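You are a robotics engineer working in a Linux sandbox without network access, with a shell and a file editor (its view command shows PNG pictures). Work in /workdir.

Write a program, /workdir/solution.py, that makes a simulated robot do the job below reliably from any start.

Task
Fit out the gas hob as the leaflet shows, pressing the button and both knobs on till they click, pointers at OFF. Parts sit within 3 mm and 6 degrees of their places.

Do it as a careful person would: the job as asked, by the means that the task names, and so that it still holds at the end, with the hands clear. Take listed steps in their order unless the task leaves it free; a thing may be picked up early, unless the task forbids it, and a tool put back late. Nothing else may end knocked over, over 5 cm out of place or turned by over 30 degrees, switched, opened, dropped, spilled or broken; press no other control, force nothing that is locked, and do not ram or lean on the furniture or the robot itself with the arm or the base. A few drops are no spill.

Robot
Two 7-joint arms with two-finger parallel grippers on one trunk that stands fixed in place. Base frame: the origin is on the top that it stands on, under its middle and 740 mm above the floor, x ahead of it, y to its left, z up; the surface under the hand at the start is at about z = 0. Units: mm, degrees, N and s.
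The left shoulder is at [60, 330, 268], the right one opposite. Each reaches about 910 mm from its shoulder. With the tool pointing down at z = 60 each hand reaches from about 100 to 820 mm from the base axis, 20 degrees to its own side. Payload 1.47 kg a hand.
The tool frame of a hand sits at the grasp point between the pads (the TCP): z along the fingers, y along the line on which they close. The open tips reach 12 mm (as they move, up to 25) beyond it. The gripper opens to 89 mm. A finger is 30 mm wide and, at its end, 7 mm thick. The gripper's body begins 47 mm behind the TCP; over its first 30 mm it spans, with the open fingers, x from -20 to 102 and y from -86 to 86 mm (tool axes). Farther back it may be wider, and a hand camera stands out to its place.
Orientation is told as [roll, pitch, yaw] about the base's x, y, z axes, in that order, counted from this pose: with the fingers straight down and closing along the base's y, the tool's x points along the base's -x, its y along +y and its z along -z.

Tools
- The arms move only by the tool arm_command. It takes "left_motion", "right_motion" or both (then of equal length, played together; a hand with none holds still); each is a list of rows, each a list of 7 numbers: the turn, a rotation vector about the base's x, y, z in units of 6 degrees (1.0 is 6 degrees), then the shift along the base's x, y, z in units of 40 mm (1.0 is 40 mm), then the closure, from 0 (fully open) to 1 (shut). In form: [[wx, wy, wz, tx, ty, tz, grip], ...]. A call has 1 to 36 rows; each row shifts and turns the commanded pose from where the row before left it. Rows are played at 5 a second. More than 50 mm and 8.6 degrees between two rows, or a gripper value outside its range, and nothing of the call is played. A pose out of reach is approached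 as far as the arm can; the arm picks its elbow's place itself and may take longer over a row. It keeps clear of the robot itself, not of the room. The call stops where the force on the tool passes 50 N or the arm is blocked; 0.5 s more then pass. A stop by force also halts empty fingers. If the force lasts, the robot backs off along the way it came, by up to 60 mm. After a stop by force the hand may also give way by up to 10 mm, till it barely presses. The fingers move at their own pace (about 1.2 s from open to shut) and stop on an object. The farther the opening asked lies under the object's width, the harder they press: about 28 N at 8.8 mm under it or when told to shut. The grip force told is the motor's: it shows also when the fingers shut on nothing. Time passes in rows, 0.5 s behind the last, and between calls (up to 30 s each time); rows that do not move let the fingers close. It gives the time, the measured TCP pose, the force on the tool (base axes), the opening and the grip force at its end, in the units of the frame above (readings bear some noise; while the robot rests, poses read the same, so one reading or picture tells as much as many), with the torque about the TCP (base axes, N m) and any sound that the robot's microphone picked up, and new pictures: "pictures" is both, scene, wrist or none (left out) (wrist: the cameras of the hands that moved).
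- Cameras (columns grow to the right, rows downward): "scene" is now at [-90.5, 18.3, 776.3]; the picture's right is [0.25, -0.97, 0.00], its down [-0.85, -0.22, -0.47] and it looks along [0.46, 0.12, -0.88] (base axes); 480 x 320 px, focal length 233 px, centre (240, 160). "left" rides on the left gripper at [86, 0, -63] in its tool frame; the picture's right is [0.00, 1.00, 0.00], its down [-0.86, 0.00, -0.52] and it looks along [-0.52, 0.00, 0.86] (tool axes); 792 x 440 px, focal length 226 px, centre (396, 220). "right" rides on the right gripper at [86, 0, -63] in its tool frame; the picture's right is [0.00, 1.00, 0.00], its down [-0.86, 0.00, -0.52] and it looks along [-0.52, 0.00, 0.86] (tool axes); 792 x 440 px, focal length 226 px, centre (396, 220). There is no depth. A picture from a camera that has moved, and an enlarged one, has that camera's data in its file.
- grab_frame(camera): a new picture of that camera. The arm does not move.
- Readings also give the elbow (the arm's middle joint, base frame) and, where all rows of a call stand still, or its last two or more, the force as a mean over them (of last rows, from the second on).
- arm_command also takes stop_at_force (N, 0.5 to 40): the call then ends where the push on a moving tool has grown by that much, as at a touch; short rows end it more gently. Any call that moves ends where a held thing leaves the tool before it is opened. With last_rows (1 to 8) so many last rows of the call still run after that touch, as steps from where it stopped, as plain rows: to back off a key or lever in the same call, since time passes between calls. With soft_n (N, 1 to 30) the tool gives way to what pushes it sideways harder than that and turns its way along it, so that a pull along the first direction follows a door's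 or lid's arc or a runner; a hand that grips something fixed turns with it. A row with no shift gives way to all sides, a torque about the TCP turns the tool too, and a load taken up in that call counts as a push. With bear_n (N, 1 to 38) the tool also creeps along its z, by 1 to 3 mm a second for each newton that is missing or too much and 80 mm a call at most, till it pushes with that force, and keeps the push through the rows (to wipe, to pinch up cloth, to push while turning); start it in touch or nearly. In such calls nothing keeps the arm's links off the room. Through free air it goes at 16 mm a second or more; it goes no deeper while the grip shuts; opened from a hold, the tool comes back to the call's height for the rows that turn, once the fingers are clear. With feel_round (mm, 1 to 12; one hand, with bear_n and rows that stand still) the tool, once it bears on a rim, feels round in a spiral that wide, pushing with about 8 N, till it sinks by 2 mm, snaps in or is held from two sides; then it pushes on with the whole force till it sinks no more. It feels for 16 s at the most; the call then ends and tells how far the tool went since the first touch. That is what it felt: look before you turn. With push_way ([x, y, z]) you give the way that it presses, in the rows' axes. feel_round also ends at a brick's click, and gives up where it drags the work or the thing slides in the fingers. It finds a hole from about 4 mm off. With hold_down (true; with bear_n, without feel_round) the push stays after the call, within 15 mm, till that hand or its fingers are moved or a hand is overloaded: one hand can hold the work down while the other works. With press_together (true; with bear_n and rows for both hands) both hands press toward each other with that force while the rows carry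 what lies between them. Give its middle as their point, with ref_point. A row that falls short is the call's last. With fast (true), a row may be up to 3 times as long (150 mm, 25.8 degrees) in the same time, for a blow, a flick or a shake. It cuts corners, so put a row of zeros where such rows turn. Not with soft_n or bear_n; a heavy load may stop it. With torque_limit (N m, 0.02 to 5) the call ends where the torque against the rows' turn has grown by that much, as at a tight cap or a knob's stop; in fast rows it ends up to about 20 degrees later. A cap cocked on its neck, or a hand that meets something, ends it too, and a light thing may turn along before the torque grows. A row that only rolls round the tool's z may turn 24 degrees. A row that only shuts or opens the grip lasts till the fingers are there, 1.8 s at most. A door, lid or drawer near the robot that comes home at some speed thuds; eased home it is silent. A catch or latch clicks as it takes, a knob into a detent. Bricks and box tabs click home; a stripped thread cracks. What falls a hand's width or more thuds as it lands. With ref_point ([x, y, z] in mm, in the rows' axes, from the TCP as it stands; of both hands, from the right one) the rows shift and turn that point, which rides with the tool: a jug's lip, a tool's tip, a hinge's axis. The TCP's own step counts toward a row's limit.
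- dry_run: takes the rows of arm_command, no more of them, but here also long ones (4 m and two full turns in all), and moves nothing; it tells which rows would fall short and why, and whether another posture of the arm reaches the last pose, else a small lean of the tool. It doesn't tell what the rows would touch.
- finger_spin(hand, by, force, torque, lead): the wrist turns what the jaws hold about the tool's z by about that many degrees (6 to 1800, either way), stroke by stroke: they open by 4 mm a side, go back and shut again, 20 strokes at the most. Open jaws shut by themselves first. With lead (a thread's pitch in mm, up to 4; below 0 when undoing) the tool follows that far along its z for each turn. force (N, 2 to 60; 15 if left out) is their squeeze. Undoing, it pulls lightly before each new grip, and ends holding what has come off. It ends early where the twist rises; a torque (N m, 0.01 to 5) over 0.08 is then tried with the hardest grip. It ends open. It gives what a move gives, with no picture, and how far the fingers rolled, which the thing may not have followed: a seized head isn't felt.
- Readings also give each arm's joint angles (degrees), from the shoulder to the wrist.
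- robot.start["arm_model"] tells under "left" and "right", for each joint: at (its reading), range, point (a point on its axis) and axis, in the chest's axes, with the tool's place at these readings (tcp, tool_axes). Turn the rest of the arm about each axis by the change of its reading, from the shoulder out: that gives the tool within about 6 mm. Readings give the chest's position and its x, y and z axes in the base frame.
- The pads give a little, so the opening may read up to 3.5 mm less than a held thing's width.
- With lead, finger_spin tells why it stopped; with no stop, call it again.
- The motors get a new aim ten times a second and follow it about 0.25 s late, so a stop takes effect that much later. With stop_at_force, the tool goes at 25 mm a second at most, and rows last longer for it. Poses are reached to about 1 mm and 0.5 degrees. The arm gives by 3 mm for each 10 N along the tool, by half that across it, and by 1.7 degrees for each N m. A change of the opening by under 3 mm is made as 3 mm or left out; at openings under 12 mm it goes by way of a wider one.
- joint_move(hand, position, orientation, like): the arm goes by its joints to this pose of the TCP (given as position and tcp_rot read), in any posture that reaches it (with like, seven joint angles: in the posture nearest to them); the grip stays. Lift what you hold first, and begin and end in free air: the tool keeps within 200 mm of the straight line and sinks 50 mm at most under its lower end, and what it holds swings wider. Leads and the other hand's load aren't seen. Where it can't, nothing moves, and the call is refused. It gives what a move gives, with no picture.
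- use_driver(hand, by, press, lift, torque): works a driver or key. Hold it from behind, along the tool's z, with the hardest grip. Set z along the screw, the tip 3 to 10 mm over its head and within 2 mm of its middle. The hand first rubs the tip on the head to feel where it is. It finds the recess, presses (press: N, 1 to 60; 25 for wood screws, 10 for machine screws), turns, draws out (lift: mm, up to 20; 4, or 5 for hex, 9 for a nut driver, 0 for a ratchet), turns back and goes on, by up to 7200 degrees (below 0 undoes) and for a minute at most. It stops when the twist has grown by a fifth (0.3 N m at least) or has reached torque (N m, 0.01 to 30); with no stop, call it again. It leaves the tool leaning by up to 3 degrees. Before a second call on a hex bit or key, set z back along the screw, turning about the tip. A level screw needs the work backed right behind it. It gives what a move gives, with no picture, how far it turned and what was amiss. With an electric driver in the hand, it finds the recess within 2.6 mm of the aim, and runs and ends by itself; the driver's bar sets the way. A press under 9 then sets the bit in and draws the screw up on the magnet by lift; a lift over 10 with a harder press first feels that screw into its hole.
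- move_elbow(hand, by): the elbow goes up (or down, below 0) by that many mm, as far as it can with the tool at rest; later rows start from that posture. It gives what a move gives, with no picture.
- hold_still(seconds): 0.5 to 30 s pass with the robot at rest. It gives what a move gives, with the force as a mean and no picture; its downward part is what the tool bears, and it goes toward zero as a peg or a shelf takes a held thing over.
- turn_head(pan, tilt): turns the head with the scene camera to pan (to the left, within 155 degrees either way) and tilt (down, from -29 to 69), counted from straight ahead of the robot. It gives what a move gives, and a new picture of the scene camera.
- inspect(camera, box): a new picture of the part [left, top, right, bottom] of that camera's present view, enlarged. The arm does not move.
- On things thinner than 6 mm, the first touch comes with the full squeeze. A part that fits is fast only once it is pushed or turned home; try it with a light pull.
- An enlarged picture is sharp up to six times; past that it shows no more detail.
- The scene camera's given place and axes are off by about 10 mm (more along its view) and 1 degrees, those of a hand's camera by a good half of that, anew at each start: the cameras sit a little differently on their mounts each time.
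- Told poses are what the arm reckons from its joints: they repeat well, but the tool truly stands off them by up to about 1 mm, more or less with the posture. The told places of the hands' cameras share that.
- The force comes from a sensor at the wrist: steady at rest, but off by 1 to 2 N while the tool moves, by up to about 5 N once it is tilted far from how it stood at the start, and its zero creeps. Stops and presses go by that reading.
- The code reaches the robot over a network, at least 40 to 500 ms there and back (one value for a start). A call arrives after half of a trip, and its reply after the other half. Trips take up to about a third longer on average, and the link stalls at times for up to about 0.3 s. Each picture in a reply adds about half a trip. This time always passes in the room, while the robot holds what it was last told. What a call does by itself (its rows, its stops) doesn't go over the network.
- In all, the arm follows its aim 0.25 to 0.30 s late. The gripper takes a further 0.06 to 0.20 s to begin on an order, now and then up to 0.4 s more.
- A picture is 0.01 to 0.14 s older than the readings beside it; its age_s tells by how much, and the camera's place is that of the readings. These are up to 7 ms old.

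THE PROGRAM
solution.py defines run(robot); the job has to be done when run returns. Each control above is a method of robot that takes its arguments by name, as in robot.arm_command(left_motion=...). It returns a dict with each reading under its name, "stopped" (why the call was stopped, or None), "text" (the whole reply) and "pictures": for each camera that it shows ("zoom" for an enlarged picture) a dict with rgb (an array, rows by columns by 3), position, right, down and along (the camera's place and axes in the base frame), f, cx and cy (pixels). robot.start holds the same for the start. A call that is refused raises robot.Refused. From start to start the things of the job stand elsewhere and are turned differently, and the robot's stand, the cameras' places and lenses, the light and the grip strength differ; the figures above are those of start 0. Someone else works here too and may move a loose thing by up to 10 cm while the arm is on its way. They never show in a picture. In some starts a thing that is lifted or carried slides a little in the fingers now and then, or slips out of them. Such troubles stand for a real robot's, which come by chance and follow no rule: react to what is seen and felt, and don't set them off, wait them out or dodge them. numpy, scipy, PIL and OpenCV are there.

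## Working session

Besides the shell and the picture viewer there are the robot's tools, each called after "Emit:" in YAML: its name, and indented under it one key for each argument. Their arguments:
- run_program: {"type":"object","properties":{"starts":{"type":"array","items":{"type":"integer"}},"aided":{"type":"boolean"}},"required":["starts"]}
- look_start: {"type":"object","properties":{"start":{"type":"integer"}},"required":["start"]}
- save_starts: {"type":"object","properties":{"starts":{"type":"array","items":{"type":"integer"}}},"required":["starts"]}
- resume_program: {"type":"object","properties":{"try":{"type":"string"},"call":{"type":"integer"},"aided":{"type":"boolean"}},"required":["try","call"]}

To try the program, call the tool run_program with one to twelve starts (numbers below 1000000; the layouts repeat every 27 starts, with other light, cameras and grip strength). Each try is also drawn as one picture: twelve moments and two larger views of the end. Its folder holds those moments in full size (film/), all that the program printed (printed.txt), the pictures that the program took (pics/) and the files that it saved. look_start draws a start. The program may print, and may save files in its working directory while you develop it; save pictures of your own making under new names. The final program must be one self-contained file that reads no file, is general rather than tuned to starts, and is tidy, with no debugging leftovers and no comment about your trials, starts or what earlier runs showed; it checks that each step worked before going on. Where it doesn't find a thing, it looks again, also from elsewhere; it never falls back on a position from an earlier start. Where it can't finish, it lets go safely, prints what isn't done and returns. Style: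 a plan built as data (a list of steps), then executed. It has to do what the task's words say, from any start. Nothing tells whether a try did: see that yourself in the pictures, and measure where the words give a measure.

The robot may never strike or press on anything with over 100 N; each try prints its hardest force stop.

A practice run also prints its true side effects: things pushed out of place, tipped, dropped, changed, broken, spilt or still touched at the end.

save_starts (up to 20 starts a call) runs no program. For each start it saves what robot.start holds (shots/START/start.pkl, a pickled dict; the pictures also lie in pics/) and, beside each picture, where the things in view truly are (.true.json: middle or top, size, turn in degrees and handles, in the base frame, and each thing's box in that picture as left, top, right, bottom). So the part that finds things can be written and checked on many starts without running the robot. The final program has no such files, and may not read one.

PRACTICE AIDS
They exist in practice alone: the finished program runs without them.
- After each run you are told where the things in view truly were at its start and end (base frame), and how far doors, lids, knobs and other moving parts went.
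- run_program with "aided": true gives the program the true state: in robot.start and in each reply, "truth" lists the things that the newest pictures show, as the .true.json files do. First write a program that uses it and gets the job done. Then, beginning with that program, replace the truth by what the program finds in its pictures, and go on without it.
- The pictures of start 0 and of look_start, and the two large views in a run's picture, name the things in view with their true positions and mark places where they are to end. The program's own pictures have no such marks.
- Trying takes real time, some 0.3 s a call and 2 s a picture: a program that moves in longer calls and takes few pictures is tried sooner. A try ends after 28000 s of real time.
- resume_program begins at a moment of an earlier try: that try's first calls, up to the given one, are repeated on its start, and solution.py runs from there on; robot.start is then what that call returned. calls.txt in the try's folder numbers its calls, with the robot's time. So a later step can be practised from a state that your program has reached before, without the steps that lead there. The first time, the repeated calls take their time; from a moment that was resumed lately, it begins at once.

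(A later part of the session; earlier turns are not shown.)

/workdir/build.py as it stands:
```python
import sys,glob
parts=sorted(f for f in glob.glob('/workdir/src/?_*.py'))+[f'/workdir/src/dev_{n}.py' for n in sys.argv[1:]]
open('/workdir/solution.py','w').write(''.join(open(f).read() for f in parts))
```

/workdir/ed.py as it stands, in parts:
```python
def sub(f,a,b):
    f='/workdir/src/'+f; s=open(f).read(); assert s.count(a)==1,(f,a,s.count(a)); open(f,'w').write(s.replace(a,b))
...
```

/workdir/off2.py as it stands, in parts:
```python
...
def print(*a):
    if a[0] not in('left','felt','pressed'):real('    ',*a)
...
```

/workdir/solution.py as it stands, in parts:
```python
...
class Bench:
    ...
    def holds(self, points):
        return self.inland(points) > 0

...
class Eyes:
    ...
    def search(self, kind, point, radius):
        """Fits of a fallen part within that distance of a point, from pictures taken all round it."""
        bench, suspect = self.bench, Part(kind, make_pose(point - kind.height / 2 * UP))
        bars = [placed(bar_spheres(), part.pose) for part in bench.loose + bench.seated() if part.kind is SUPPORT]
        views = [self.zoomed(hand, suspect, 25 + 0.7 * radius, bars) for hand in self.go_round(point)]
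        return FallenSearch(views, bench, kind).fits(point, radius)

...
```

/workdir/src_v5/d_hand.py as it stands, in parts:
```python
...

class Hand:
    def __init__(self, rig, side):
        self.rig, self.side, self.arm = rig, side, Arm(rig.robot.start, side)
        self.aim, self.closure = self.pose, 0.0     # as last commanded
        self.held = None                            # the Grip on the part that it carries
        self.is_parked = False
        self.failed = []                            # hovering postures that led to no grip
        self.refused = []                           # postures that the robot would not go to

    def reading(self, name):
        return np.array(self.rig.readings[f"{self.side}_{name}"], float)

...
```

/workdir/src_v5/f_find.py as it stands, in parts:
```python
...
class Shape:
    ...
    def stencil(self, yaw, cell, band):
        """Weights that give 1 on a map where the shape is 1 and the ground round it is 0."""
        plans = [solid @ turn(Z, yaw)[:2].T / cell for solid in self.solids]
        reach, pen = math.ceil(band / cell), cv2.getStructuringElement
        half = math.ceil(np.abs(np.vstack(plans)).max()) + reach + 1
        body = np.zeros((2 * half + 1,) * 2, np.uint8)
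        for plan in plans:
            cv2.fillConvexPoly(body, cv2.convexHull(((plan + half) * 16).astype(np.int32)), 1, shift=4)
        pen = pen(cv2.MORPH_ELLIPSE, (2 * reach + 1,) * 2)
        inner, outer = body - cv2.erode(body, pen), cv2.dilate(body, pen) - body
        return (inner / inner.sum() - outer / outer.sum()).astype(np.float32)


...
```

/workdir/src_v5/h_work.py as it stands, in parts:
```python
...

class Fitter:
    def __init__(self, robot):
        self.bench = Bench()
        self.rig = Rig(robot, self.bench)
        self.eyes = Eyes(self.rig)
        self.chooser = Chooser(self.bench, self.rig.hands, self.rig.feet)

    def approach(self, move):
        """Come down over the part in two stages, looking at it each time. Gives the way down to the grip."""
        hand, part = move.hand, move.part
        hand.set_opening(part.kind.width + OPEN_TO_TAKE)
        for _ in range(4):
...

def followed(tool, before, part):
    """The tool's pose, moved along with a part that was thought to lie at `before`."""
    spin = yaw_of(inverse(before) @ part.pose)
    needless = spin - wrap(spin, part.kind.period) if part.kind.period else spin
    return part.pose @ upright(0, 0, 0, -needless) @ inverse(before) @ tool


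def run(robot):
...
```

```bash
cd /workdir && cat > lint.py <<'EOF'
import ast,re,collections
src=open('solution.py').read()
t=ast.parse(src)
words=collections.Counter(re.findall(r'[A-Za-z_]\w*',src))
names=set()
for n in ast.walk(t):
    if isinstance(n,(ast.FunctionDef,ast.ClassDef)): names.add(n.name)
    if isinstance(n,ast.Name) and isinstance(n.ctx,ast.Store): names.add(n.id)
    if isinstance(n,ast.Attribute) and isinstance(n.ctx,ast.Store): names.add(n.attr)
    if isinstance(n,(ast.Import,ast.ImportFrom)):
        for a in n.names: names.add((a.asname or a.name).split('.')[0])
loads=collections.Counter()
for n in ast.walk(t):
    if isinstance(n,ast.Name) and isinstance(n.ctx,ast.Load): loads[n.id]+=1
    if isinstance(n,ast.Attribute) and isinstance(n.ctx,ast.Load): loads[n.attr]+=1
print('never loaded:',sorted(n for n in names if not loads[n]))
for f in ast.walk(t):
    if isinstance(f,ast.FunctionDef):
        st={n.id for n in ast.walk(f) if isinstance(n,ast.Name) and isinstance(n.ctx,ast.Store)}|{a.arg for a in f.args.args}
        ld={n.id for n in ast.walk(f) if isinstance(n,ast.Name) and isinstance(n.ctx,ast.Load)}
        u=st-ld-{'_','self'}
        if u: print(f.name,f.lineno,u)
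print(len(src.splitlines()),'lines; longest',max(map(len,src.splitlines())))
print([l for l in src.splitlines() if re.search(r'open\(|imwrite|pickle|truth|debug|TODO|start \d|trial',l)])
EOF
python3 build.py && python3 lint.py; grep -n -B3 '^# ------' solution.py | grep -v '^--$' | head -60; cat ed.py; ls v | head -50
```

```text
never loaded: ['_', '__init__', '__post_init__']
2246 lines; longest 120
[]
28-    """The job cannot be finished."""
29-
30-
31:# ----------------------------------------------------------------------------------------------------
123-    return [(*point, radius) for point in np.linspace(start, end, count)]
124-
125-
126:# ----------------------------------------------------------------------------------------------------
194-]
195-
196-
197:# ----------------------------------------------------------------------------------------------------
359-        return max([66.0] + [step.seat[2] + step.kind.height for step in self.fitted]) + 22
360-
361-
362:# ----------------------------------------------------------------------------------------------------
532-        return np.array(trail)
533-
534-
535:# ----------------------------------------------------------------------------------------------------
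727-            self.way_room[3] -= 10 * max(spread - 20, 0)
728-        raise Setback("no free route for the arm")
729-
730:# ----------------------------------------------------------------------------------------------------
948-        self.squeeze = 0
949-        return first(self.aside(self.crowding(part)) for part in parts or astray)
950-
951:# ----------------------------------------------------------------------------------------------------
1154-            raise Setback(f"the {part.kind.name} slipped out of the fingers")
1155-
1156-
1157:# ----------------------------------------------------------------------------------------------------
1278-    return upright(x, y, 0, yaw), np.array([max(sides), min(sides)]) / 2
1279-
1280-
1281:# ----------------------------------------------------------------------------------------------------
1754-        fits = [fit for rough in self.thinned(roughs, 4, tip_of)[:60] for fit in self.refined(rough)]
1755-        return self.thinned(fits, 1, lambda pose: None)
1756-
1757:# ----------------------------------------------------------------------------------------------------
2004-                if fit.agreement < 0.35 or shifted > 5:
2005-                    self.bench.undo(step)
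2006-
2007:# ----------------------------------------------------------------------------------------------------
def sub(f,a,b):
    f='/workdir/src/'+f; s=open(f).read(); assert s.count(a)==1,(f,a,s.count(a)); open(f,'w').write(s.replace(a,b))
def between(f,a,b,new):
    """replaces from the start of a up to (not including) b; b None = end of file"""
    f='/workdir/src/'+f; s=open(f).read(); assert s.count(a)==1,(f,a,s.count(a)); i=s.index(a); j=len(s) if b is None else s.index(b,i+1)
    open(f,'w').write(s[:i]+new+s[j:])
a.png
b.png
bound.pkl
bound2.pkl
cal.pkl
lay.png
o1.txt
o2.txt
scenes0.png
scenes1.png
scenes2.png
x.pkl
x2.pkl
```

Emit:
look_start:
  start: 0

```text
time_s: 0.0
left_position: [352.5, 299.7, 335.6]
left_tcp_rot: [0.0, 0.0, 0.0]
left_wrist_force: [0.0, 0.0, 0.0]
left_wrist_torque: [0.0, 0.0, 0.0]
left_grip_width: 88.7
left_grasp_force: 0.1
left_joint angles: [39.4, -40.2, -22.7, 130.6, -14.5, 87.5, -157.6]
left_elbow: [-45.1, 442.0, 523.0]
right_position: [387.5, -55.9, 327.2]
right_tcp_rot: [0.0, 0.0, -0.1]
right_wrist_force: [0.0, 0.0, 0.0]
right_wrist_torque: [0.0, 0.0, 0.0]
right_grip_width: 88.7
right_grasp_force: 0.0
right_joint angles: [35.6, -10.2, 3.9, 111.6, 0.7, 78.6, -140.7]
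right_elbow: [57.9, -327.2, 566.0]
chest position: [-0.0, -0.2, 268.0]
chest axes: [[1.0, -0.0003, 0.0], [0.0003, 1.0, 0.0], [0.0, 0.0, 1.0]]
head pan, tilt: [14.7, 61.7]
pictures: runs/037_start0/pics/000_scene.png, runs/037_start0/pics/000_right.png, runs/037_start0/pics/000_left.png
```

View /workdir/runs/037_start0/pics/000_scene.png

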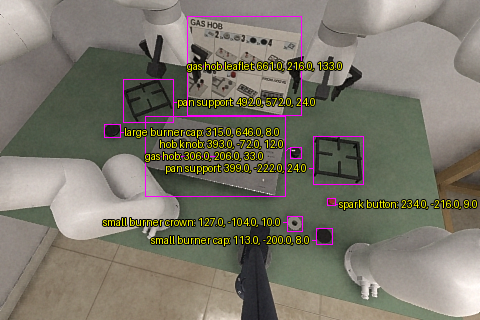

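```bash
cd /workdir && ls runs | head -40; ls runs/036_start59 runs/036_start59/pics | head -40; cat src/dev_log.py
```

```text
003_start0
004_start0
005_start0
007_start0
008_start0
009_start0
010_start0
011_start0
012_start0
013_start0
014_start0
015_start4
016_start0
017_start0
017_start11
017_start6
017_start7
018_start0
018_start3
019_start6
020_start10804
020_start13505
020_start16206
020_start18907
020_start21608
020_start24309
020_start2701
020_start5402
020_start8103
021_start0
021_start3
021_start4
021_start7
022_start1
022_start10
022_start11
022_start12
022_start13
022_start14
022_start15
runs/036_start59:
calls.txt
film
film.png
log.pkl
out.txt
pics
printed.txt
solution.py

runs/036_start59/pics:
000_left.json
000_left.png
000_right.json
000_right.png
000_scene.json
000_scene.png
001_scene.json
001_scene.png
002_scene.json
002_scene.png
003_scene.json
003_scene.png
013_left.json
013_left.png
016_left.json
016_left.png
018_left.json
018_left.png
031_right.json
031_right.png
034_right.json
034_right.png
036_right.json
036_right.png
039_right.json
039_right.png
041_right.json
041_right.png
044_right.json


# ======== development logging
import sys, pickle, time, traceback, os
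np.set_printoptions(precision=1, suppress=True, linewidth=200)
LOG = []; TAG = ['']
_call = Rig.call
def call(self, control, **a):
    self.n = getattr(self, 'n', 0) + 1
    try:
        r = _call(self, control, **a)
    except Exception as e:
        print('   REFUSED', self.n, control, {k: np.round(v, 0).tolist() if isinstance(v, list) else v for k, v in a.items() if 'motion' not in k}, str(e)[:160]); raise
    if r.get('pictures'): self.truth = r.get('truth')
    ex = [ln[:200] for ln in r['text'].split('\n') if not ln.startswith(('left_', 'right_', 'chest', 'head', 'time_s', 'truth')) and 'joints allow' not in ln and 'stops so far' not in ln] if 'time_s' in r and not r.get('pictures') else []
    ex = [e.replace("the commanded pose now lies on the row's line, as far along as the tool got", '').replace('the force on the tool changed by as much as was asked', 'touch') for e in ex]
    ex = [e.replace('stopped in row 2 (left hand): it sank and bears again, or is held from two sides; the commanded pose is now the measured one', 'sank').replace('stopped in row 2 (right hand): it sank and bears again, or is held from two sides; the commanded pose is now the measured one', 'sank').replace('tool went since the first touch', 'went').replace(' hand out of reach, approached as far as the arm can', ' SHORT') for e in ex]
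    if ex and not (len(ex) == 1 and 'touch; ' in ex[0] and a.get('stop_at_force') in (3, 5, 10, 20)):
        h = a.get('hand') or ('left' if 'left_motion' in a else 'right')
        print('  ', self.n, r['time_s'], control, h, r[h + '_position'], r[h + '_tcp_rot'], 'w', r[h + '_grip_width'], *ex)
    return r
Rig.call = call
_view = Eyes.view
def view(self, camera, picture, covers=()):
    v = _view(self, camera, picture, covers)
    hand = next((h for h in self.rig.hands if h.side == camera), None)
    f = sys._getframe(1); names = []
    while f is not None and len(names) < 5:
        names.append(f.f_code.co_name); f = f.f_back
    LOG.append(dict(n=getattr(self.rig, 'n', 0), camera=camera, by=names, step=TAG[0], picture={k: x for k, x in picture.items() if k != 'rgb'}, body=self.rig.spheres(), truth=getattr(self.rig, 'truth', None),
                    tool=hand and hand.pose, opening=hand and hand.opening, mount=self.cameras[camera].mount.copy(), held=hand and hand.held and (hand.held.kind.name, hand.held.tool),
                    hob=self.bench.hob, leaflet=self.bench.leaflet, top=(self.bench.top, self.bench.top_half), loose=[(p.kind.name, p.pose) for p in self.bench.loose], fitted=[PLAN.index(s) for s in self.bench.fitted]))
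    return v
Eyes.view = view
def after(cls, name, fn):
    old = getattr(cls, name)
    def new(self, *a, **k):
        r = old(self, *a, **k); fn(self, r, *a); return r
    setattr(cls, name, new)
_do = Fitter.attempt
def do(self, step, *a):
    if TAG[0] != step.label: print('==', step.label, 'call', self.rig.n, 't', self.rig.readings['time_s'], 'pic', len(LOG))
    TAG[0] = step.label
    return _do(self, step, *a)
Fitter.attempt = do
def tilt_of(p): return math.degrees(math.acos(np.clip(p[2, 2], -1, 1)))
def pitch_of(m):
    t = min((m.part.pose @ upright(0, 0, 0, a) @ m.grip.tool for a in m.grip.turns(m.part.pose, False)), key=lambda t: t[2, 2]); return round(math.degrees(math.asin(t[2, 0])))
after(Chooser, 'choose', lambda s, m, step: print('   NO MOVE') if m is None else print('   move', m.hand.side, pitch_of(m), m.part.middle.round(), '' if m.onward is None else (m.onward[:2, 3].round(), tip_of(m.onward)), '' if m.slide is None else m.slide.round(), *([f'TILT {tilt_of(m.part.pose):.0f}'] if tilt_of(m.part.pose) > 1 else []), *([f'SQUEEZE {s.squeeze}'] if s.squeeze else [])))
_ff = FallenSearch.fits
def _fits(self, point, radius):
    t0 = time.time(); fits = _ff(self, point, radius); kind = self.kind
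    T = {(tuple(t['centre']), t.get('tilt')) for e in LOG[-3:] for t in e['truth'] or [] if 'centre' in t and t['name'].endswith(kind.name) and norm((t['centre'] - point)[:2]) < 60 + radius}
    print('  ', 'scout' if radius else 'close', point[:2].round(), 'pic', len(LOG) - 1, len(self.views), *[f'-> {kind.middle(f.pose).round()} t{tilt_of(f.pose):.0f} {f.sureness:.2f}' for f in fits[:2 if radius else 1] if f.sureness > .4], *T, f'{time.time() - t0:.0f}s')
    LOG[-1]['scouted' if radius else 'examined'] = (kind.name, point, len(self.views))
    return fits
FallenSearch.fits = _fits
after(Eyes, 'survey', lambda s, r: print('hob', s.bench.hob[:2, 3], round(yaw_of(s.bench.hob), 1), 'leaflet', s.bench.leaflet[:2, 3], 'parts', len(s.bench.loose), s.cameras['left'].mount, s.cameras['right'].mount))
after(Fitter, 'lower_onto_seat', lambda s, r, hand, step, t: print('   home', r, (hand.pose - t)[:3, 3] @ t[:3, :3] * [1, 1, -1]))
after(Eyes, 'fit_at_seat', lambda s, r, views, step, *a: print('   on seat', bool(r[0].sureness > .6 and r[1] < 1.5 and r[2] < 2) or sys._getframe(2).f_code.co_name == 'look_over' and bool(step.kind.colour == 'light' or r[0].agreement > .5 and r[1] < 3), step.kind.name, f'{r[1]:.1f} mm {r[2]:.1f} deg {r[0].agreement:.2f} {r[0].in_sight:.2f} pic', len(LOG) - 1))
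def carried(s, route, *a):
    hand = sys._getframe(2).f_locals['self']; b = hand.rig.bench
    if hand.held:
        Q = np.vstack([np.linspace(p, q, 20) for p, q in zip(route, route[1:])]); P = s.space.arm.frames(Q)[1][6]
        edge = (b.top_half - np.abs(apply(inverse(b.top), P)[:, :2])).min(1); lean = s.space.leaning(Q).max()
        if edge.min() < min(edge[0], edge[-1], 100) - 15 or P[:, 2].max() > 200 or lean > 20: print('   CARRY edge', edge.min().round(), 'z', P[:, 2].max().round(), 'lean', round(lean), 'len', norm(np.diff(P, axis=0)).sum().round(), 'of', norm(P[0] - P[-1]).round(), 'legs', len(route) - 1)
after(RouteSearch, 'run', carried)
_held = fit_held
def fit_held(view, grip, tool, tolerance):
    f = _held(view, grip, tool, tolerance); p = tool @ inverse(grip.tool); d = (f.pose - p)[:3, 3] @ tool[:3, :3]
    if np.abs(d).max() > (2.5 if tolerance > 1 else .7) or f.sureness < .62: print('   SLID pic', len(LOG) - 1, d, f'tilt {tilt_of(f.pose):.1f} {f.agreement:.2f} {f.in_sight:.2f}')
    return f
_run = run
def run(robot):
    real = sys.stdout; sys.stdout = open('out.txt', 'w', buffering=1); t0 = time.time()
    try:
        _run(robot)
    except Exception:
        print(traceback.format_exc())
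    print('real s', round(time.time() - t0), 'cpu', round(time.process_time()))
    pickle.dump(LOG, open('log.pkl', 'wb')); sys.stdout = real
```

```bash
cd /workdir && for d in runs/003_start0 runs/004_start0 runs/005_start0; do echo $d; ls $d/pics | grep png | tr '\n' ' '; echo; done
```

```text
runs/003_start0
003_left.png 009_zoom.png 
runs/004_start0

runs/005_start0
ls: cannot access 'runs/004_start0/pics': No such file or directory
ls: cannot access 'runs/005_start0/pics': No such file or directory
```

View /workdir/runs/003_start0/pics/009_zoom.png

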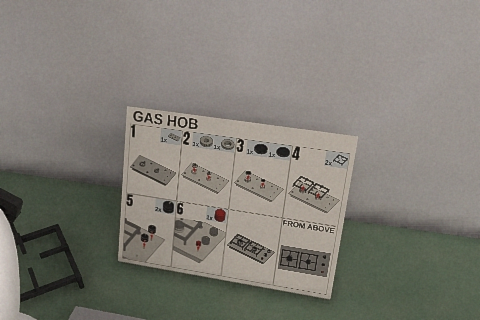

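View /workdir/start0/pics/000_scene.png

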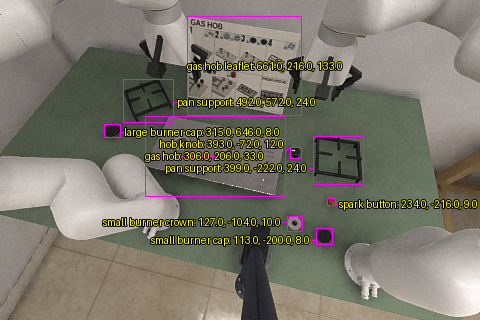

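```bash
cd /workdir && python3 - <<'EOF'
from ed import *
import glob
sub('f_find.py',"        reach, pen = math.ceil(band / cell), cv2.getStructuringElement\n","        reach = math.ceil(band / cell)\n")
sub('f_find.py',"        pen = pen(cv2.MORPH_ELLIPSE,","        pen = cv2.getStructuringElement(cv2.MORPH_ELLIPSE,")
files=sorted(glob.glob('src/?_*.py'))
for f in files[:-1]:
    s=open(f).read().rstrip('\n')+'\n\n\n'; open(f,'w').write(s)
# move the helper ahead of the class that uses it
s=open('src/h_work.py').read()
i=s.index('def followed('); j=s.index('def run(')
helper=s[i:j]; s=s[:i]+s[j:]
s=s.replace('class Fitter:\n',helper+'class Fitter:\n    """Carries out the steps of a plan."""\n\n')
open('src/h_work.py','w').write(s)
sub('d_hand.py','class Hand:\n','class Hand:\n    """One arm with its gripper and what that holds."""\n\n')
EOF
python3 build.py && python3 lint.py && python3 -c "import solution; print(len(solution.PLAN))" && tail -32 solution.py
```

```text
never loaded: ['_', '__init__', '__post_init__']
2254 lines; longest 120
[]
9
        try:
            self.advance(step)
        except Setback as setback:
            print(f"{step.label}: {setback}")
            self.clear_hands()
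            if isinstance(setback, HobMoved):
                self.eyes.survey()

    def work_through(self, plan):
        """Work on the first step that is not done, until a last look shows that all are."""
        self.eyes.find_bench()
        self.eyes.survey()
        self.eyes.refine_bench()
        tries = dict.fromkeys(plan, 0)
        while step := first(step for step in plan if step not in self.bench.fitted):
            tries[step] += 1
            if tries[step] > TRIES_PER_STEP:
                raise DeadEnd(f"giving up on this step: {step.label}")
            self.attempt(step)
            if len(self.bench.fitted) == len(plan) or tries[step] % 5 == 0:
                self.eyes.look_over()


def run(robot):
    fitter = Fitter(robot)
    try:
        fitter.work_through(PLAN)
    except (DeadEnd, Setback, robot.Refused) as trouble:
        print(trouble)
    fitter.clear_hands()
    undone = [step.label for step in PLAN if step not in fitter.bench.fitted]
    print("Not done: " + "; ".join(undone) if undone else "The hob is fitted out.")
```

Emit:
run_program:
  starts: [67,69,71,72,73,74,75,76,77,78,79,80]

```text
start 67: the program ran to its end; ended at 541 s after 350 calls; force stops 0; side effects: none; picture: runs/038_start67/film.png
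truly, at the start (base frame, mm): gas hob middle [339.0, 176.0, 33.0], turned -98.0 degrees; large burner crown middle [319.0, 636.0, 10.0], turned -35.0 degrees; large burner cap middle [214.0, 491.0, 8.0], turned 142.0 degrees; pan support middle [499.0, 616.0, 24.0], turned 38.0 degrees; small burner crown middle [52.0, -95.0, 10.0], turned -17.0 degrees; small burner cap middle [156.0, -286.0, 8.0], turned 154.0 degrees; pan support middle [530.0, -173.0, 24.0], turned 85.0 degrees; hob knob middle [145.0, -27.0, 12.0], turned 38.0 degrees; spark button middle [376.0, -141.0, 9.0], turned 18.0 degrees; gas hob leaflet middle [633.0, 175.0, 133.0], turned -89.0 degrees
truly, at the end (base frame, mm): gas hob middle [339.0, 176.0, 33.0], turned -98.0 degrees; large burner cap middle [357.0, 309.0, 68.0], turned 102.0 degrees; pan support middle [334.0, 135.0, 66.0], turned -98.0 degrees; small burner crown middle [333.0, 134.0, 57.0], turned -8.0 degrees; small burner cap middle [333.0, 135.0, 68.0], turned 102.0 degrees; pan support middle [358.0, 310.0, 66.0], turned 172.0 degrees; hob knob middle [312.0, -5.0, 56.0], turned -98.0 degrees; hob knob middle [385.0, -15.0, 56.0], turned -97.0 degrees; spark button middle [240.0, 5.0, 53.0], turned 10.0 degrees; gas hob leaflet middle [633.0, 175.0, 133.0], turned -89.0 degrees
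The hob is fitted out.

start 69: the program ran to its end; ended at 437 s after 301 calls; force stops 0; side effects: none; picture: runs/038_start69/film.png
truly, at the start (base frame, mm): gas hob middle [287.0, 181.0, 33.0], turned -86.0 degrees; pan support middle [543.0, 550.0, 24.0], turned -36.0 degrees; small burner crown middle [130.0, -44.0, 10.0], turned -170.0 degrees; small burner cap middle [139.0, -179.0, 8.0], turned 36.0 degrees; pan support middle [440.0, -227.0, 24.0], turned -139.0 degrees; hob knob middle [451.0, 186.0, 12.0], turned 84.0 degrees; hob knob middle [219.0, -98.0, 12.0], turned -78.0 degrees; spark button middle [280.0, -213.0, 9.0], turned -36.0 degrees; gas hob leaflet middle [597.0, 148.0, 133.0], turned -88.0 degrees
truly, at the end (base frame, mm): gas hob middle [287.0, 181.0, 33.0], turned -86.0 degrees; large burner cap middle [279.0, 315.0, 68.0], turned 40.0 degrees; pan support middle [290.0, 139.0, 66.0], turned -177.0 degrees; small burner cap middle [289.0, 138.0, 68.0], turned 84.0 degrees; pan support middle [279.0, 315.0, 66.0], turned -176.0 degrees; hob knob middle [296.0, -2.0, 56.0], turned -87.0 degrees; hob knob middle [370.0, 3.0, 56.0], turned -87.0 degrees; spark button middle [224.0, -7.0, 53.0], turned -49.0 degrees; gas hob leaflet middle [597.0, 148.0, 133.0], turned -88.0 degrees
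The hob is fitted out.

start 71: the program ran to its end; ended at 527 s after 351 calls; force stops 0; side effects: none; picture: runs/038_start71/film.png
truly, at the start (base frame, mm): gas hob middle [413.0, 267.0, 33.0], turned -138.0 degrees; large burner crown middle [594.0, 613.0, 10.0], turned -159.0 degrees; large burner cap middle [712.0, 627.0, 8.0], turned 69.0 degrees; pan support middle [837.0, 307.0, 24.0], turned -78.0 degrees; small burner crown middle [470.0, 112.0, 10.0], turned -54.0 degrees; small burner cap middle [101.0, 183.0, 8.0], turned -18.0 degrees; pan support middle [264.0, -114.0, 24.0], turned 12.0 degrees; hob knob middle [373.0, 471.0, 12.0], turned 97.0 degrees; hob knob middle [184.0, 53.0, 12.0], turned 12.0 degrees; spark button middle [45.0, 126.0, 9.0], turned -161.0 degrees; gas hob leaflet middle [621.0, 21.0, 133.0], turned -130.0 degrees
truly, at the end (base frame, mm): gas hob middle [413.0, 267.0, 33.0], turned -138.0 degrees; large burner crown middle [514.0, 358.0, 57.0], turned 142.0 degrees; large burner cap middle [514.0, 358.0, 68.0], turned 22.0 degrees; pan support middle [513.0, 357.0, 66.0], turned 42.0 degrees; small burner crown middle [381.0, 239.0, 57.0], turned -51.0 degrees; small burner cap middle [381.0, 239.0, 68.0], turned 23.0 degrees; pan support middle [382.0, 238.0, 66.0], turned 133.0 degrees; hob knob middle [276.0, 145.0, 56.0], turned -138.0 degrees; hob knob middle [326.0, 90.0, 56.0], turned -138.0 degrees; spark button middle [227.0, 199.0, 53.0], turned 167.0 degrees; gas hob leaflet middle [621.0, 21.0, 133.0], turned -130.0 degrees
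pan support over the small burner: the pan support slipped out of the fingers
The hob is fitted out.

start 72: the program ran to its end; ended at 1836 s after 1005 calls; force stops 0; side effects: none; picture: runs/038_start72/film.png
truly, at the start (base frame, mm): gas hob middle [330.0, 271.0, 33.0], turned -94.0 degrees; large burner crown middle [506.0, 355.0, 10.0], turned 96.0 degrees; pan support middle [410.0, 643.0, 24.0], turned 84.0 degrees; small burner crown middle [117.0, 194.0, 10.0], turned 20.0 degrees; small burner cap middle [204.0, -84.0, 8.0], turned 47.0 degrees; pan support middle [506.0, -97.0, 24.0], turned 11.0 degrees; hob knob middle [160.0, 1.0, 12.0], turned -129.0 degrees; spark button middle [368.0, -157.0, 9.0], turned -122.0 degrees; gas hob leaflet middle [678.0, 285.0, 133.0], turned -95.0 degrees
truly, at the end (base frame, mm): gas hob middle [330.0, 271.0, 33.0], turned -94.0 degrees; large burner crown middle [341.0, 406.0, 57.0], turned 116.0 degrees; large burner cap middle [341.0, 406.0, 68.0], turned -53.0 degrees; pan support middle [544.0, -109.0, 24.0], turned 30.0 degrees; small burner crown middle [327.0, 229.0, 57.0], turned -35.0 degrees; small burner cap middle [328.0, 229.0, 68.0], turned 103.0 degrees; pan support middle [340.0, 406.0, 66.0], turned 176.0 degrees; hob knob middle [452.0, 292.0, 18.0], turned -44.0 degrees; hob knob middle [388.0, 83.0, 56.0], turned -93.0 degrees; spark button middle [368.0, -157.0, 9.0], turned -122.0 degrees; gas hob leaflet middle [679.0, 285.0, 133.0], turned -95.0 degrees
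pan support over the small burner: the pan support slipped out of the fingers
front knob, pointer at OFF: the knob slipped out of the fingers
pan support over the small burner: the pan support slipped out of the fingers
pan support over the small burner: the pan support slipped out of the fingers
front knob, pointer at OFF: the pan support slipped out of the fingers
pan support over the small burner: the pan support slipped out of the fingers
pan support over the small burner: the pan support slipped out of the fingers
pan support over the small burner: the pan support slipped out of the fingers
giving up on this step: pan support over the small burner
Not done: pan support over the small burner; front knob, pointer at OFF; spark button

start 73: the program ran to its end; ended at 616 s after 393 calls; force stops 0; side effects: none; picture: runs/038_start73/film.png
truly, at the start (base frame, mm): gas hob middle [380.0, 338.0, 33.0], turned 132.0 degrees; large burner crown middle [537.0, 700.0, 10.0], turned -102.0 degrees; large burner cap middle [640.0, 449.0, 8.0], turned 126.0 degrees; pan support middle [835.0, 439.0, 24.0], turned -134.0 degrees; small burner crown middle [167.0, 53.0, 10.0], turned 23.0 degrees; small burner cap middle [134.0, 240.0, 8.0], turned 59.0 degrees; pan support middle [289.0, -74.0, 24.0], turned 93.0 degrees; hob knob middle [527.0, 483.0, 12.0], turned 72.0 degrees; hob knob middle [176.0, 170.0, 12.0], turned 14.0 degrees; spark button middle [35.0, 175.0, 9.0], turned 140.0 degrees; gas hob leaflet middle [678.0, 103.0, 133.0], turned -146.0 degrees
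truly, at the end (base frame, mm): gas hob middle [380.0, 338.0, 33.0], turned 132.0 degrees; large burner crown middle [470.0, 239.0, 57.0], turned -138.0 degrees; large burner cap middle [470.0, 239.0, 68.0], turned -59.0 degrees; pan support middle [470.0, 239.0, 66.0], turned 43.0 degrees; small burner cap middle [352.0, 369.0, 68.0], turned -154.0 degrees; pan support middle [351.0, 369.0, 66.0], turned 132.0 degrees; hob knob middle [258.0, 474.0, 56.0], turned 132.0 degrees; spark button middle [311.0, 523.0, 53.0], turned -87.0 degrees; gas hob leaflet middle [688.0, 79.0, 133.0], turned -141.0 degrees
pan support over the large burner: the fingers did not get hold of the pan support
The hob is fitted out.

start 74: the program ran to its end; ended at 419 s after 301 calls; force stops 0; side effects: none; picture: runs/038_start74/film.png
truly, at the start (base frame, mm): gas hob middle [332.0, 266.0, 33.0], turned -99.0 degrees; large burner crown middle [279.0, 730.0, 10.0], turned 89.0 degrees; large burner cap middle [80.0, 557.0, 8.0], turned -132.0 degrees; pan support middle [458.0, 641.0, 24.0], turned 70.0 degrees; small burner crown middle [176.0, -111.0, 10.0], turned -95.0 degrees; small burner cap middle [53.0, 200.0, 8.0], turned 75.0 degrees; pan support middle [418.0, -134.0, 24.0], turned -93.0 degrees; hob knob middle [528.0, 458.0, 12.0], turned -54.0 degrees; hob knob middle [257.0, -13.0, 12.0], turned -11.0 degrees; spark button middle [211.0, -173.0, 9.0], turned 39.0 degrees; gas hob leaflet middle [650.0, 186.0, 133.0], turned -94.0 degrees
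truly, at the end (base frame, mm): gas hob middle [332.0, 266.0, 33.0], turned -99.0 degrees; large burner cap middle [356.0, 398.0, 68.0], turned 158.0 degrees; pan support middle [326.0, 224.0, 66.0], turned -100.0 degrees; small burner cap middle [327.0, 224.0, 68.0], turned 140.0 degrees; pan support middle [355.0, 398.0, 66.0], turned -9.0 degrees; hob knob middle [300.0, 85.0, 56.0], turned -100.0 degrees; hob knob middle [373.0, 73.0, 56.0], turned -99.0 degrees; spark button middle [229.0, 97.0, 53.0], turned 59.0 degrees; gas hob leaflet middle [650.0, 186.0, 133.0], turned -94.0 degrees
The hob is fitted out.

start 75: the program ran to its end; ended at 549 s after 330 calls; force stops 0; side effects: none; picture: runs/038_start75/film.png
truly, at the start (base frame, mm): gas hob middle [431.0, -316.0, 33.0], turned 60.0 degrees; large burner crown middle [103.0, -190.0, 10.0], turned -65.0 degrees; large burner cap middle [351.0, -74.0, 8.0], turned 127.0 degrees; pan support middle [301.0, 163.0, 24.0], turned -40.0 degrees; small burner crown middle [727.0, -504.0, 10.0], turned 58.0 degrees; small burner cap middle [482.0, -636.0, 8.0], turned -178.0 degrees; pan support middle [820.0, -374.0, 24.0], turned -122.0 degrees; hob knob middle [237.0, -171.0, 12.0], turned 114.0 degrees; hob knob middle [660.0, -435.0, 12.0], turned -169.0 degrees; spark button middle [580.0, -543.0, 9.0], turned 53.0 degrees; gas hob leaflet middle [686.0, -22.0, 133.0], turned -45.0 degrees
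truly, at the end (base frame, mm): gas hob middle [431.0, -316.0, 33.0], turned 60.0 degrees; large burner crown middle [365.0, -432.0, 57.0], turned -165.0 degrees; large burner cap middle [365.0, -432.0, 68.0], turned 67.0 degrees; pan support middle [452.0, -279.0, 66.0], turned -120.0 degrees; small burner crown middle [452.0, -280.0, 57.0], turned 45.0 degrees; small burner cap middle [452.0, -280.0, 68.0], turned -148.0 degrees; pan support middle [364.0, -434.0, 66.0], turned 150.0 degrees; hob knob middle [524.0, -158.0, 56.0], turned 60.0 degrees; hob knob middle [460.0, -121.0, 56.0], turned 60.0 degrees; spark button middle [587.0, -194.0, 53.0], turned 83.0 degrees; gas hob leaflet middle [686.0, -22.0, 133.0], turned -45.0 degrees
The hob is fitted out.

start 76: the program ran to its end; ended at 838 s after 456 calls; force stops 0; side effects: none; picture: runs/038_start76/film.png
truly, at the start (base frame, mm): gas hob middle [311.0, 232.0, 33.0], turned -83.0 degrees; large burner crown middle [65.0, 218.0, 10.0], turned -128.0 degrees; pan support middle [385.0, 634.0, 24.0], turned 55.0 degrees; small burner crown middle [139.0, -193.0, 10.0], turned 151.0 degrees; small burner cap middle [323.0, -146.0, 8.0], turned 59.0 degrees; pan support middle [558.0, -102.0, 24.0], turned -170.0 degrees; hob knob middle [462.0, 389.0, 12.0], turned -143.0 degrees; hob knob middle [299.0, -52.0, 12.0], turned 58.0 degrees; spark button middle [209.0, -176.0, 9.0], turned -117.0 degrees; gas hob leaflet middle [632.0, 266.0, 133.0], turned -88.0 degrees
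truly, at the end (base frame, mm): gas hob middle [311.0, 232.0, 33.0], turned -83.0 degrees; large burner crown middle [295.0, 365.0, 57.0], turned -5.0 degrees; large burner cap middle [296.0, 365.0, 68.0], turned -166.0 degrees; pan support middle [315.0, 190.0, 66.0], turned -83.0 degrees; small burner crown middle [316.0, 189.0, 57.0], turned -173.0 degrees; small burner cap middle [316.0, 190.0, 68.0], turned 96.0 degrees; pan support middle [295.0, 365.0, 66.0], turned 97.0 degrees; hob knob middle [403.0, 58.0, 56.0], turned -85.0 degrees; hob knob middle [330.0, 50.0, 56.0], turned -83.0 degrees; spark button middle [258.0, 41.0, 53.0], turned -96.0 degrees; gas hob leaflet middle [632.0, 266.0, 133.0], turned -88.0 degrees
large crown on its cup: the large burner crown is no longer where it was
rear knob, pointer at OFF: the knob slipped out of the fingers
front knob, pointer at OFF: the knob slipped out of the fingers
The hob is fitted out.

start 77: the program ran to its end; ended at 547 s after 371 calls; force stops 0; side effects: none; picture: runs/038_start77/film.png
truly, at the start (base frame, mm): gas hob middle [304.0, 191.0, 33.0], turned -94.0 degrees; large burner crown middle [184.0, 642.0, 10.0], turned 178.0 degrees; large burner cap middle [237.0, 506.0, 8.0], turned 47.0 degrees; pan support middle [491.0, 595.0, 24.0], turned 98.0 degrees; small burner crown middle [84.0, 182.0, 10.0], turned -42.0 degrees; small burner cap middle [412.0, -207.0, 8.0], turned -17.0 degrees; pan support middle [576.0, -134.0, 24.0], turned -12.0 degrees; hob knob middle [506.0, 398.0, 12.0], turned 111.0 degrees; hob knob middle [195.0, -90.0, 12.0], turned 15.0 degrees; spark button middle [345.0, -207.0, 9.0], turned -145.0 degrees; gas hob leaflet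 middle [663.0, 181.0, 133.0], turned -91.0 degrees
truly, at the end (base frame, mm): gas hob middle [304.0, 191.0, 33.0], turned -94.0 degrees; large burner cap middle [313.0, 325.0, 68.0], turned -1.0 degrees; pan support middle [302.0, 149.0, 66.0], turned -4.0 degrees; small burner cap middle [302.0, 149.0, 68.0], turned 2.0 degrees; pan support middle [314.0, 326.0, 66.0], turned 86.0 degrees; hob knob middle [291.0, 9.0, 56.0], turned -93.0 degrees; hob knob middle [365.0, 4.0, 56.0], turned -94.0 degrees; spark button middle [219.0, 13.0, 53.0], turned -148.0 degrees; gas hob leaflet middle [663.0, 181.0, 133.0], turned -91.0 degrees
large crown on its cup: the large burner crown is no longer where it was
pan support over the small burner: the pan support slipped out of the fingers
The hob is fitted out.

start 78: the program ran to its end; ended at 493 s after 339 calls; force stops 0; side effects: none; picture: runs/038_start78/film.png
truly, at the start (base frame, mm): gas hob middle [467.0, 236.0, 33.0], turned -129.0 degrees; large burner crown middle [711.0, 486.0, 10.0], turned -158.0 degrees; large burner cap middle [555.0, 621.0, 8.0], turned 127.0 degrees; pan support middle [865.0, 394.0, 24.0], turned -114.0 degrees; small burner crown middle [249.0, 370.0, 10.0], turned -34.0 degrees; small burner cap middle [241.0, 274.0, 8.0], turned -124.0 degrees; pan support middle [313.0, -139.0, 24.0], turned 171.0 degrees; hob knob middle [638.0, 641.0, 12.0], turned 110.0 degrees; hob knob middle [130.0, 173.0, 12.0], turned -143.0 degrees; spark button middle [255.0, 32.0, 9.0], turned -116.0 degrees; gas hob leaflet middle [676.0, 44.0, 133.0], turned -136.0 degrees
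truly, at the end (base frame, mm): gas hob middle [467.0, 236.0, 33.0], turned -129.0 degrees; large burner crown middle [554.0, 340.0, 57.0], turned 171.0 degrees; large burner cap middle [553.0, 340.0, 68.0], turned 72.0 degrees; pan support middle [553.0, 340.0, 66.0], turned 141.0 degrees; small burner crown middle [441.0, 204.0, 57.0], turned -24.0 degrees; small burner cap middle [440.0, 203.0, 68.0], turned -119.0 degrees; pan support middle [441.0, 204.0, 66.0], turned -129.0 degrees; hob knob middle [349.0, 95.0, 56.0], turned -129.0 degrees; hob knob middle [406.0, 49.0, 56.0], turned -128.0 degrees; spark button middle [294.0, 141.0, 53.0], turned -94.0 degrees; gas hob leaflet middle [676.0, 44.0, 133.0], turned -136.0 degrees
The hob is fitted out.

start 79: the program ran to its end; ended at 479 s after 324 calls; force stops 0; side effects: none; picture: runs/038_start79/film.png
truly, at the start (base frame, mm): gas hob middle [366.0, 315.0, 33.0], turned 40.0 degrees; large burner crown middle [625.0, 508.0, 10.0], turned -1.0 degrees; large burner cap middle [672.0, 715.0, 8.0], turned 128.0 degrees; pan support middle [808.0, 388.0, 24.0], turned -135.0 degrees; small burner crown middle [61.0, 104.0, 10.0], turned -152.0 degrees; small burner cap middle [380.0, 86.0, 8.0], turned -125.0 degrees; pan support middle [354.0, -127.0, 24.0], turned 12.0 degrees; hob knob middle [622.0, 293.0, 12.0], turned 167.0 degrees; hob knob middle [321.0, 53.0, 12.0], turned -56.0 degrees; spark button middle [191.0, -70.0, 9.0], turned -39.0 degrees; gas hob leaflet middle [680.0, 19.0, 133.0], turned -137.0 degrees
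truly, at the end (base frame, mm): gas hob middle [366.0, 315.0, 33.0], turned 40.0 degrees; large burner cap middle [263.0, 228.0, 68.0], turned -133.0 degrees; pan support middle [263.0, 228.0, 66.0], turned -49.0 degrees; small burner crown middle [399.0, 343.0, 57.0], turned -110.0 degrees; small burner cap middle [399.0, 343.0, 68.0], turned -145.0 degrees; pan support middle [399.0, 342.0, 66.0], turned 130.0 degrees; hob knob middle [507.0, 432.0, 56.0], turned 41.0 degrees; hob knob middle [459.0, 489.0, 56.0], turned 40.0 degrees; spark button middle [554.0, 377.0, 53.0], turned 46.0 degrees; gas hob leaflet middle [680.0, 19.0, 133.0], turned -137.0 degrees
small crown on its cup: the small burner crown is no longer where it was
small crown on its cup: the small burner crown is no longer where it was
The hob is fitted out.

start 80: the program ran to its end; ended at 528 s after 363 calls; force stops 0; side effects: none; picture: runs/038_start80/film.png
truly, at the start (base frame, mm): gas hob middle [386.0, 393.0, 33.0], turned 126.0 degrees; large burner crown middle [747.0, 680.0, 10.0], turned 88.0 degrees; large burner cap middle [556.0, 661.0, 8.0], turned -120.0 degrees; pan support middle [866.0, 364.0, 24.0], turned -74.0 degrees; small burner crown middle [218.0, 142.0, 10.0], turned -108.0 degrees; small burner cap middle [77.0, 96.0, 8.0], turned -25.0 degrees; pan support middle [243.0, -29.0, 24.0], turned -146.0 degrees; hob knob middle [691.0, 484.0, 12.0], turned -74.0 degrees; hob knob middle [233.0, 251.0, 12.0], turned -35.0 degrees; spark button middle [134.0, 239.0, 9.0], turned 72.0 degrees; gas hob leaflet middle [609.0, -27.0, 133.0], turned -140.0 degrees
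truly, at the end (base frame, mm): gas hob middle [386.0, 393.0, 33.0], turned 126.0 degrees; large burner crown middle [467.0, 285.0, 57.0], turned 52.0 degrees; large burner cap middle [467.0, 284.0, 68.0], turned -159.0 degrees; pan support middle [467.0, 285.0, 66.0], turned 126.0 degrees; small burner cap middle [362.0, 428.0, 68.0], turned -18.0 degrees; pan support middle [361.0, 428.0, 66.0], turned -54.0 degrees; hob knob middle [280.0, 542.0, 56.0], turned 126.0 degrees; spark button middle [338.0, 585.0, 53.0], turned -118.0 degrees; gas hob leaflet middle [609.0, -27.0, 133.0], turned -140.0 degrees
The hob is fitted out.
```

View /workdir/runs/038_start72/film.png

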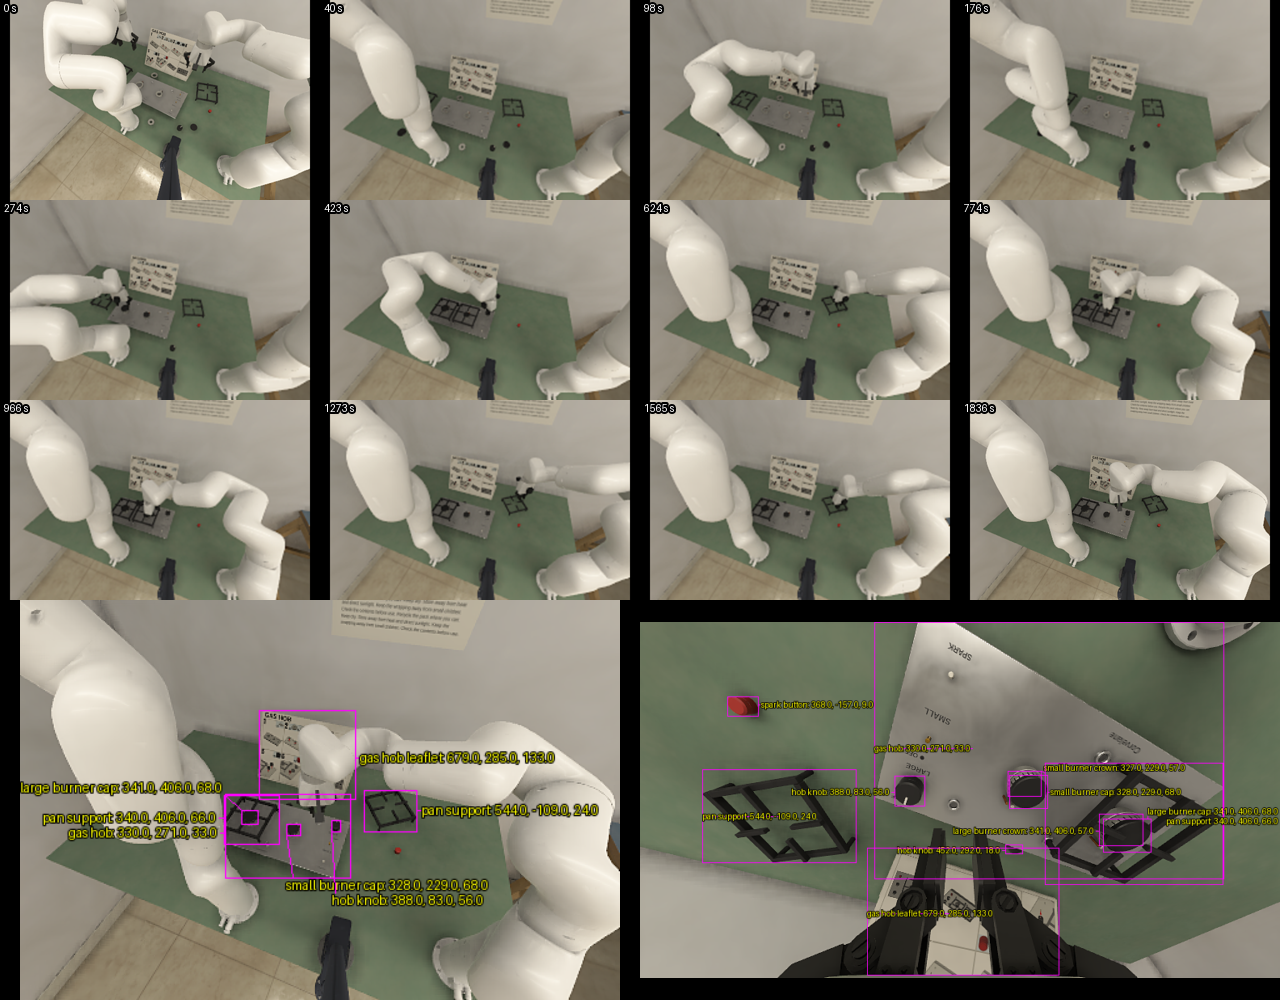

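```bash
cd /workdir && head -5 runs/038_start72/calls.txt | cut -c1-300; wc runs/038_start72/calls.txt; sed -n 200,215p runs/038_start72/calls.txt | cut -c1-260
```

```text
1 2.4 s turn_head
2 5.8 s turn_head
3 7.9 s turn_head
4 10.3 s joint_move
5 12.7 s joint_move
 1004  4016 23256 runs/038_start72/calls.txt
200 328.2 s arm_command
201 329.8 s arm_command
202 330.1 s inspect
203 333.0 s arm_command
204 333.2 s inspect
205 335.1 s joint_move
206 337.4 s joint_move
207 337.7 s inspect
208 339.4 s arm_command
209 339.6 s grab_frame
210 340.0 s inspect
211 341.5 s arm_command
212 342.5 s arm_command
213 344.8 s arm_command
214 347.0 s arm_command
215 348.4 s arm_command
```

View /workdir/runs/038_start73/film.png

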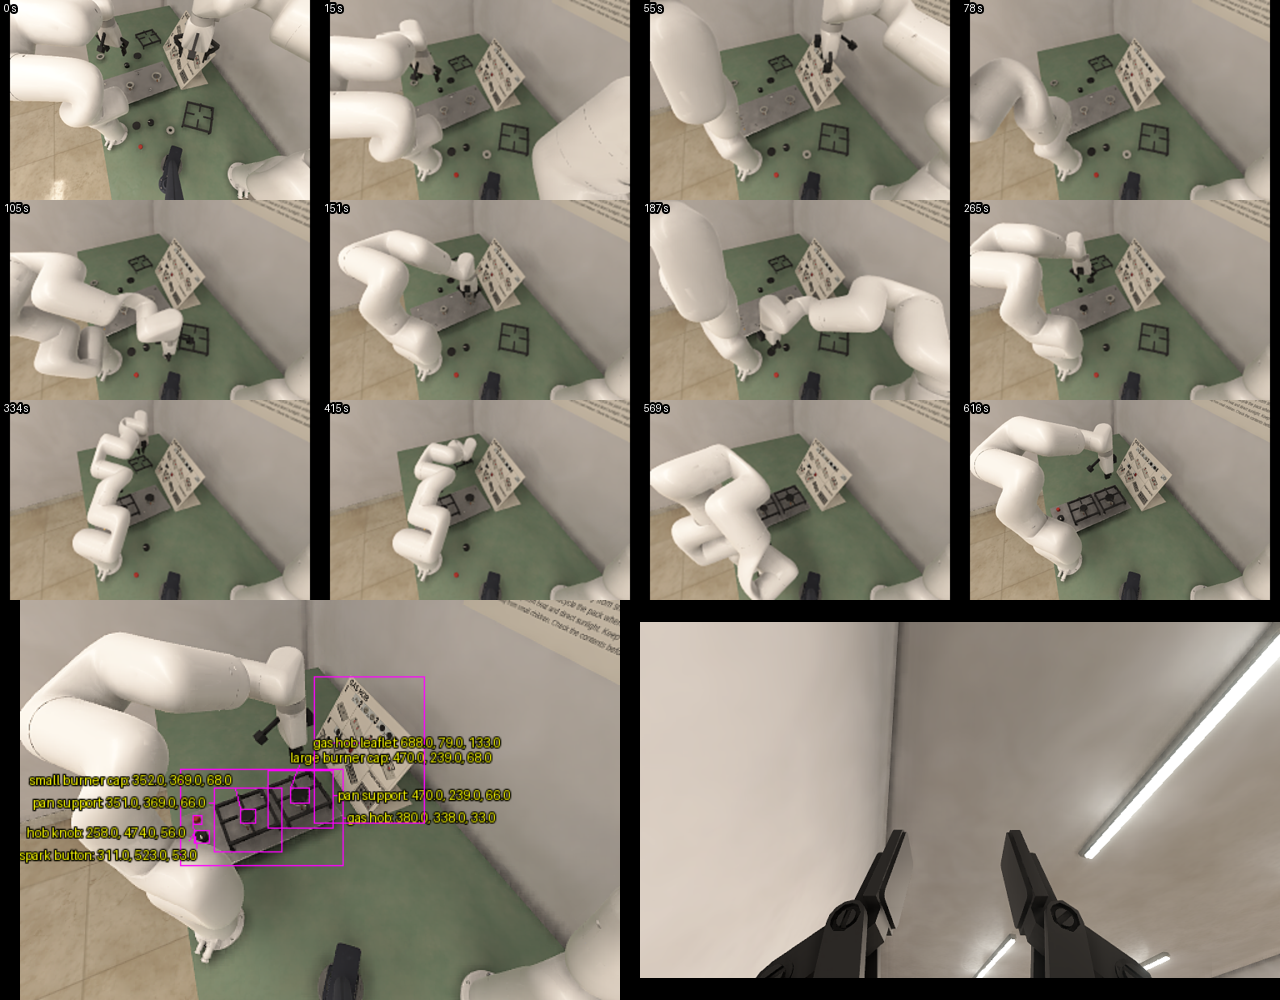

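```bash
cd /workdir && ls runs/038_start73/pics | grep png | tr '\n' ' '; cat mont.py; cat runs/038_start73/pics/013_left.json 2>/dev/null | head -30
```

```text
000_left.png 000_right.png 000_scene.png 001_scene.png 002_scene.png 003_scene.png 013_left.png 015_left.png 018_left.png 032_right.png 034_right.png 037_right.png 040_right.png 042_right.png 055_left.png 058_left.png 060_left.png 063_left.png 068_left.png 072_left.png 077_zoom.png 079_zoom.png 083_zoom.png 085_left.png 086_zoom.png 093_zoom.png 098_left.png 101_left.png 106_zoom.png 108_zoom.png 110_zoom.png 113_left.png 114_zoom.png 120_zoom.png 136_right.png 139_right.png 143_zoom.png 146_zoom.png 164_left.png 167_left.png 171_zoom.png 173_zoom.png 177_zoom.png 179_left.png 180_zoom.png 186_zoom.png 191_left.png 194_left.png 198_zoom.png 200_zoom.png 203_zoom.png 205_left.png 206_zoom.png 212_zoom.png 217_left.png 220_left.png 224_zoom.png 226_zoom.png 231_zoom.png 233_left.png 234_zoom.png 240_zoom.png 246_left.png 249_left.png 259_zoom.png 261_zoom.png 263_zoom.png 266_zoom.png 269_zoom.png 271_zoom.png 276_left.png 279_left.png 288_left.png 291_left.png 296_zoom.png 298_zoom.png 301_zoom.png 318_zoom.png 320_left.png 321_zoom.png 328_zoom.png 334_left.png 337_left.png 341_zoom.png 344_zoom.png 347_zoom.png 349_left.png 350_zoom.png 356_zoom.png 364_zoom.png 369_left.png 372_left.png 376_zoom.png 378_zoom.png 381_zoom.png 383_left.png 384_zoom.png 392_zoom.png 397_zoom.png 401_left.png 405_left.png 409_zoom.png 411_zoom.png 414_zoom.png 416_left.png 417_zoom.png 423_zoom.png 429_zoom.png 433_left.png 435_left.png 437_left.png 439_left.png import sys
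from PIL import Image
def mont(files,out,cols=2,scale=1.0,rot=False):
    ims=[Image.open(f).convert('RGB') if isinstance(f,str) else Image.fromarray(f) for f in files]
    if rot: ims=[i.rotate(180) for i in ims]
    ims=[i.resize((int(i.width*scale),int(i.height*scale)),Image.LANCZOS) for i in ims]
    w=max(i.width for i in ims);h=max(i.height for i in ims)
    W=Image.new('RGB',(w*cols,h*((len(ims)+cols-1)//cols)))
    for k,i in enumerate(ims): W.paste(i,((k%cols)*w,(k//cols)*h))
    W.save(out)
if __name__=='__main__':
    mont(sys.argv[5:],sys.argv[1],int(sys.argv[2]),float(sys.argv[3]),sys.argv[4]=='r')
{"position": [558.4, 403.4, 463.1], "right": [0.8669, 0.4984, -0.0013], "down": [0.4278, -0.7428, 0.515], "along": [0.2557, -0.4469, -0.8572], "f": 225.9, "cx": 396.0, "cy": 220.0, "age_s": 0.115}
```

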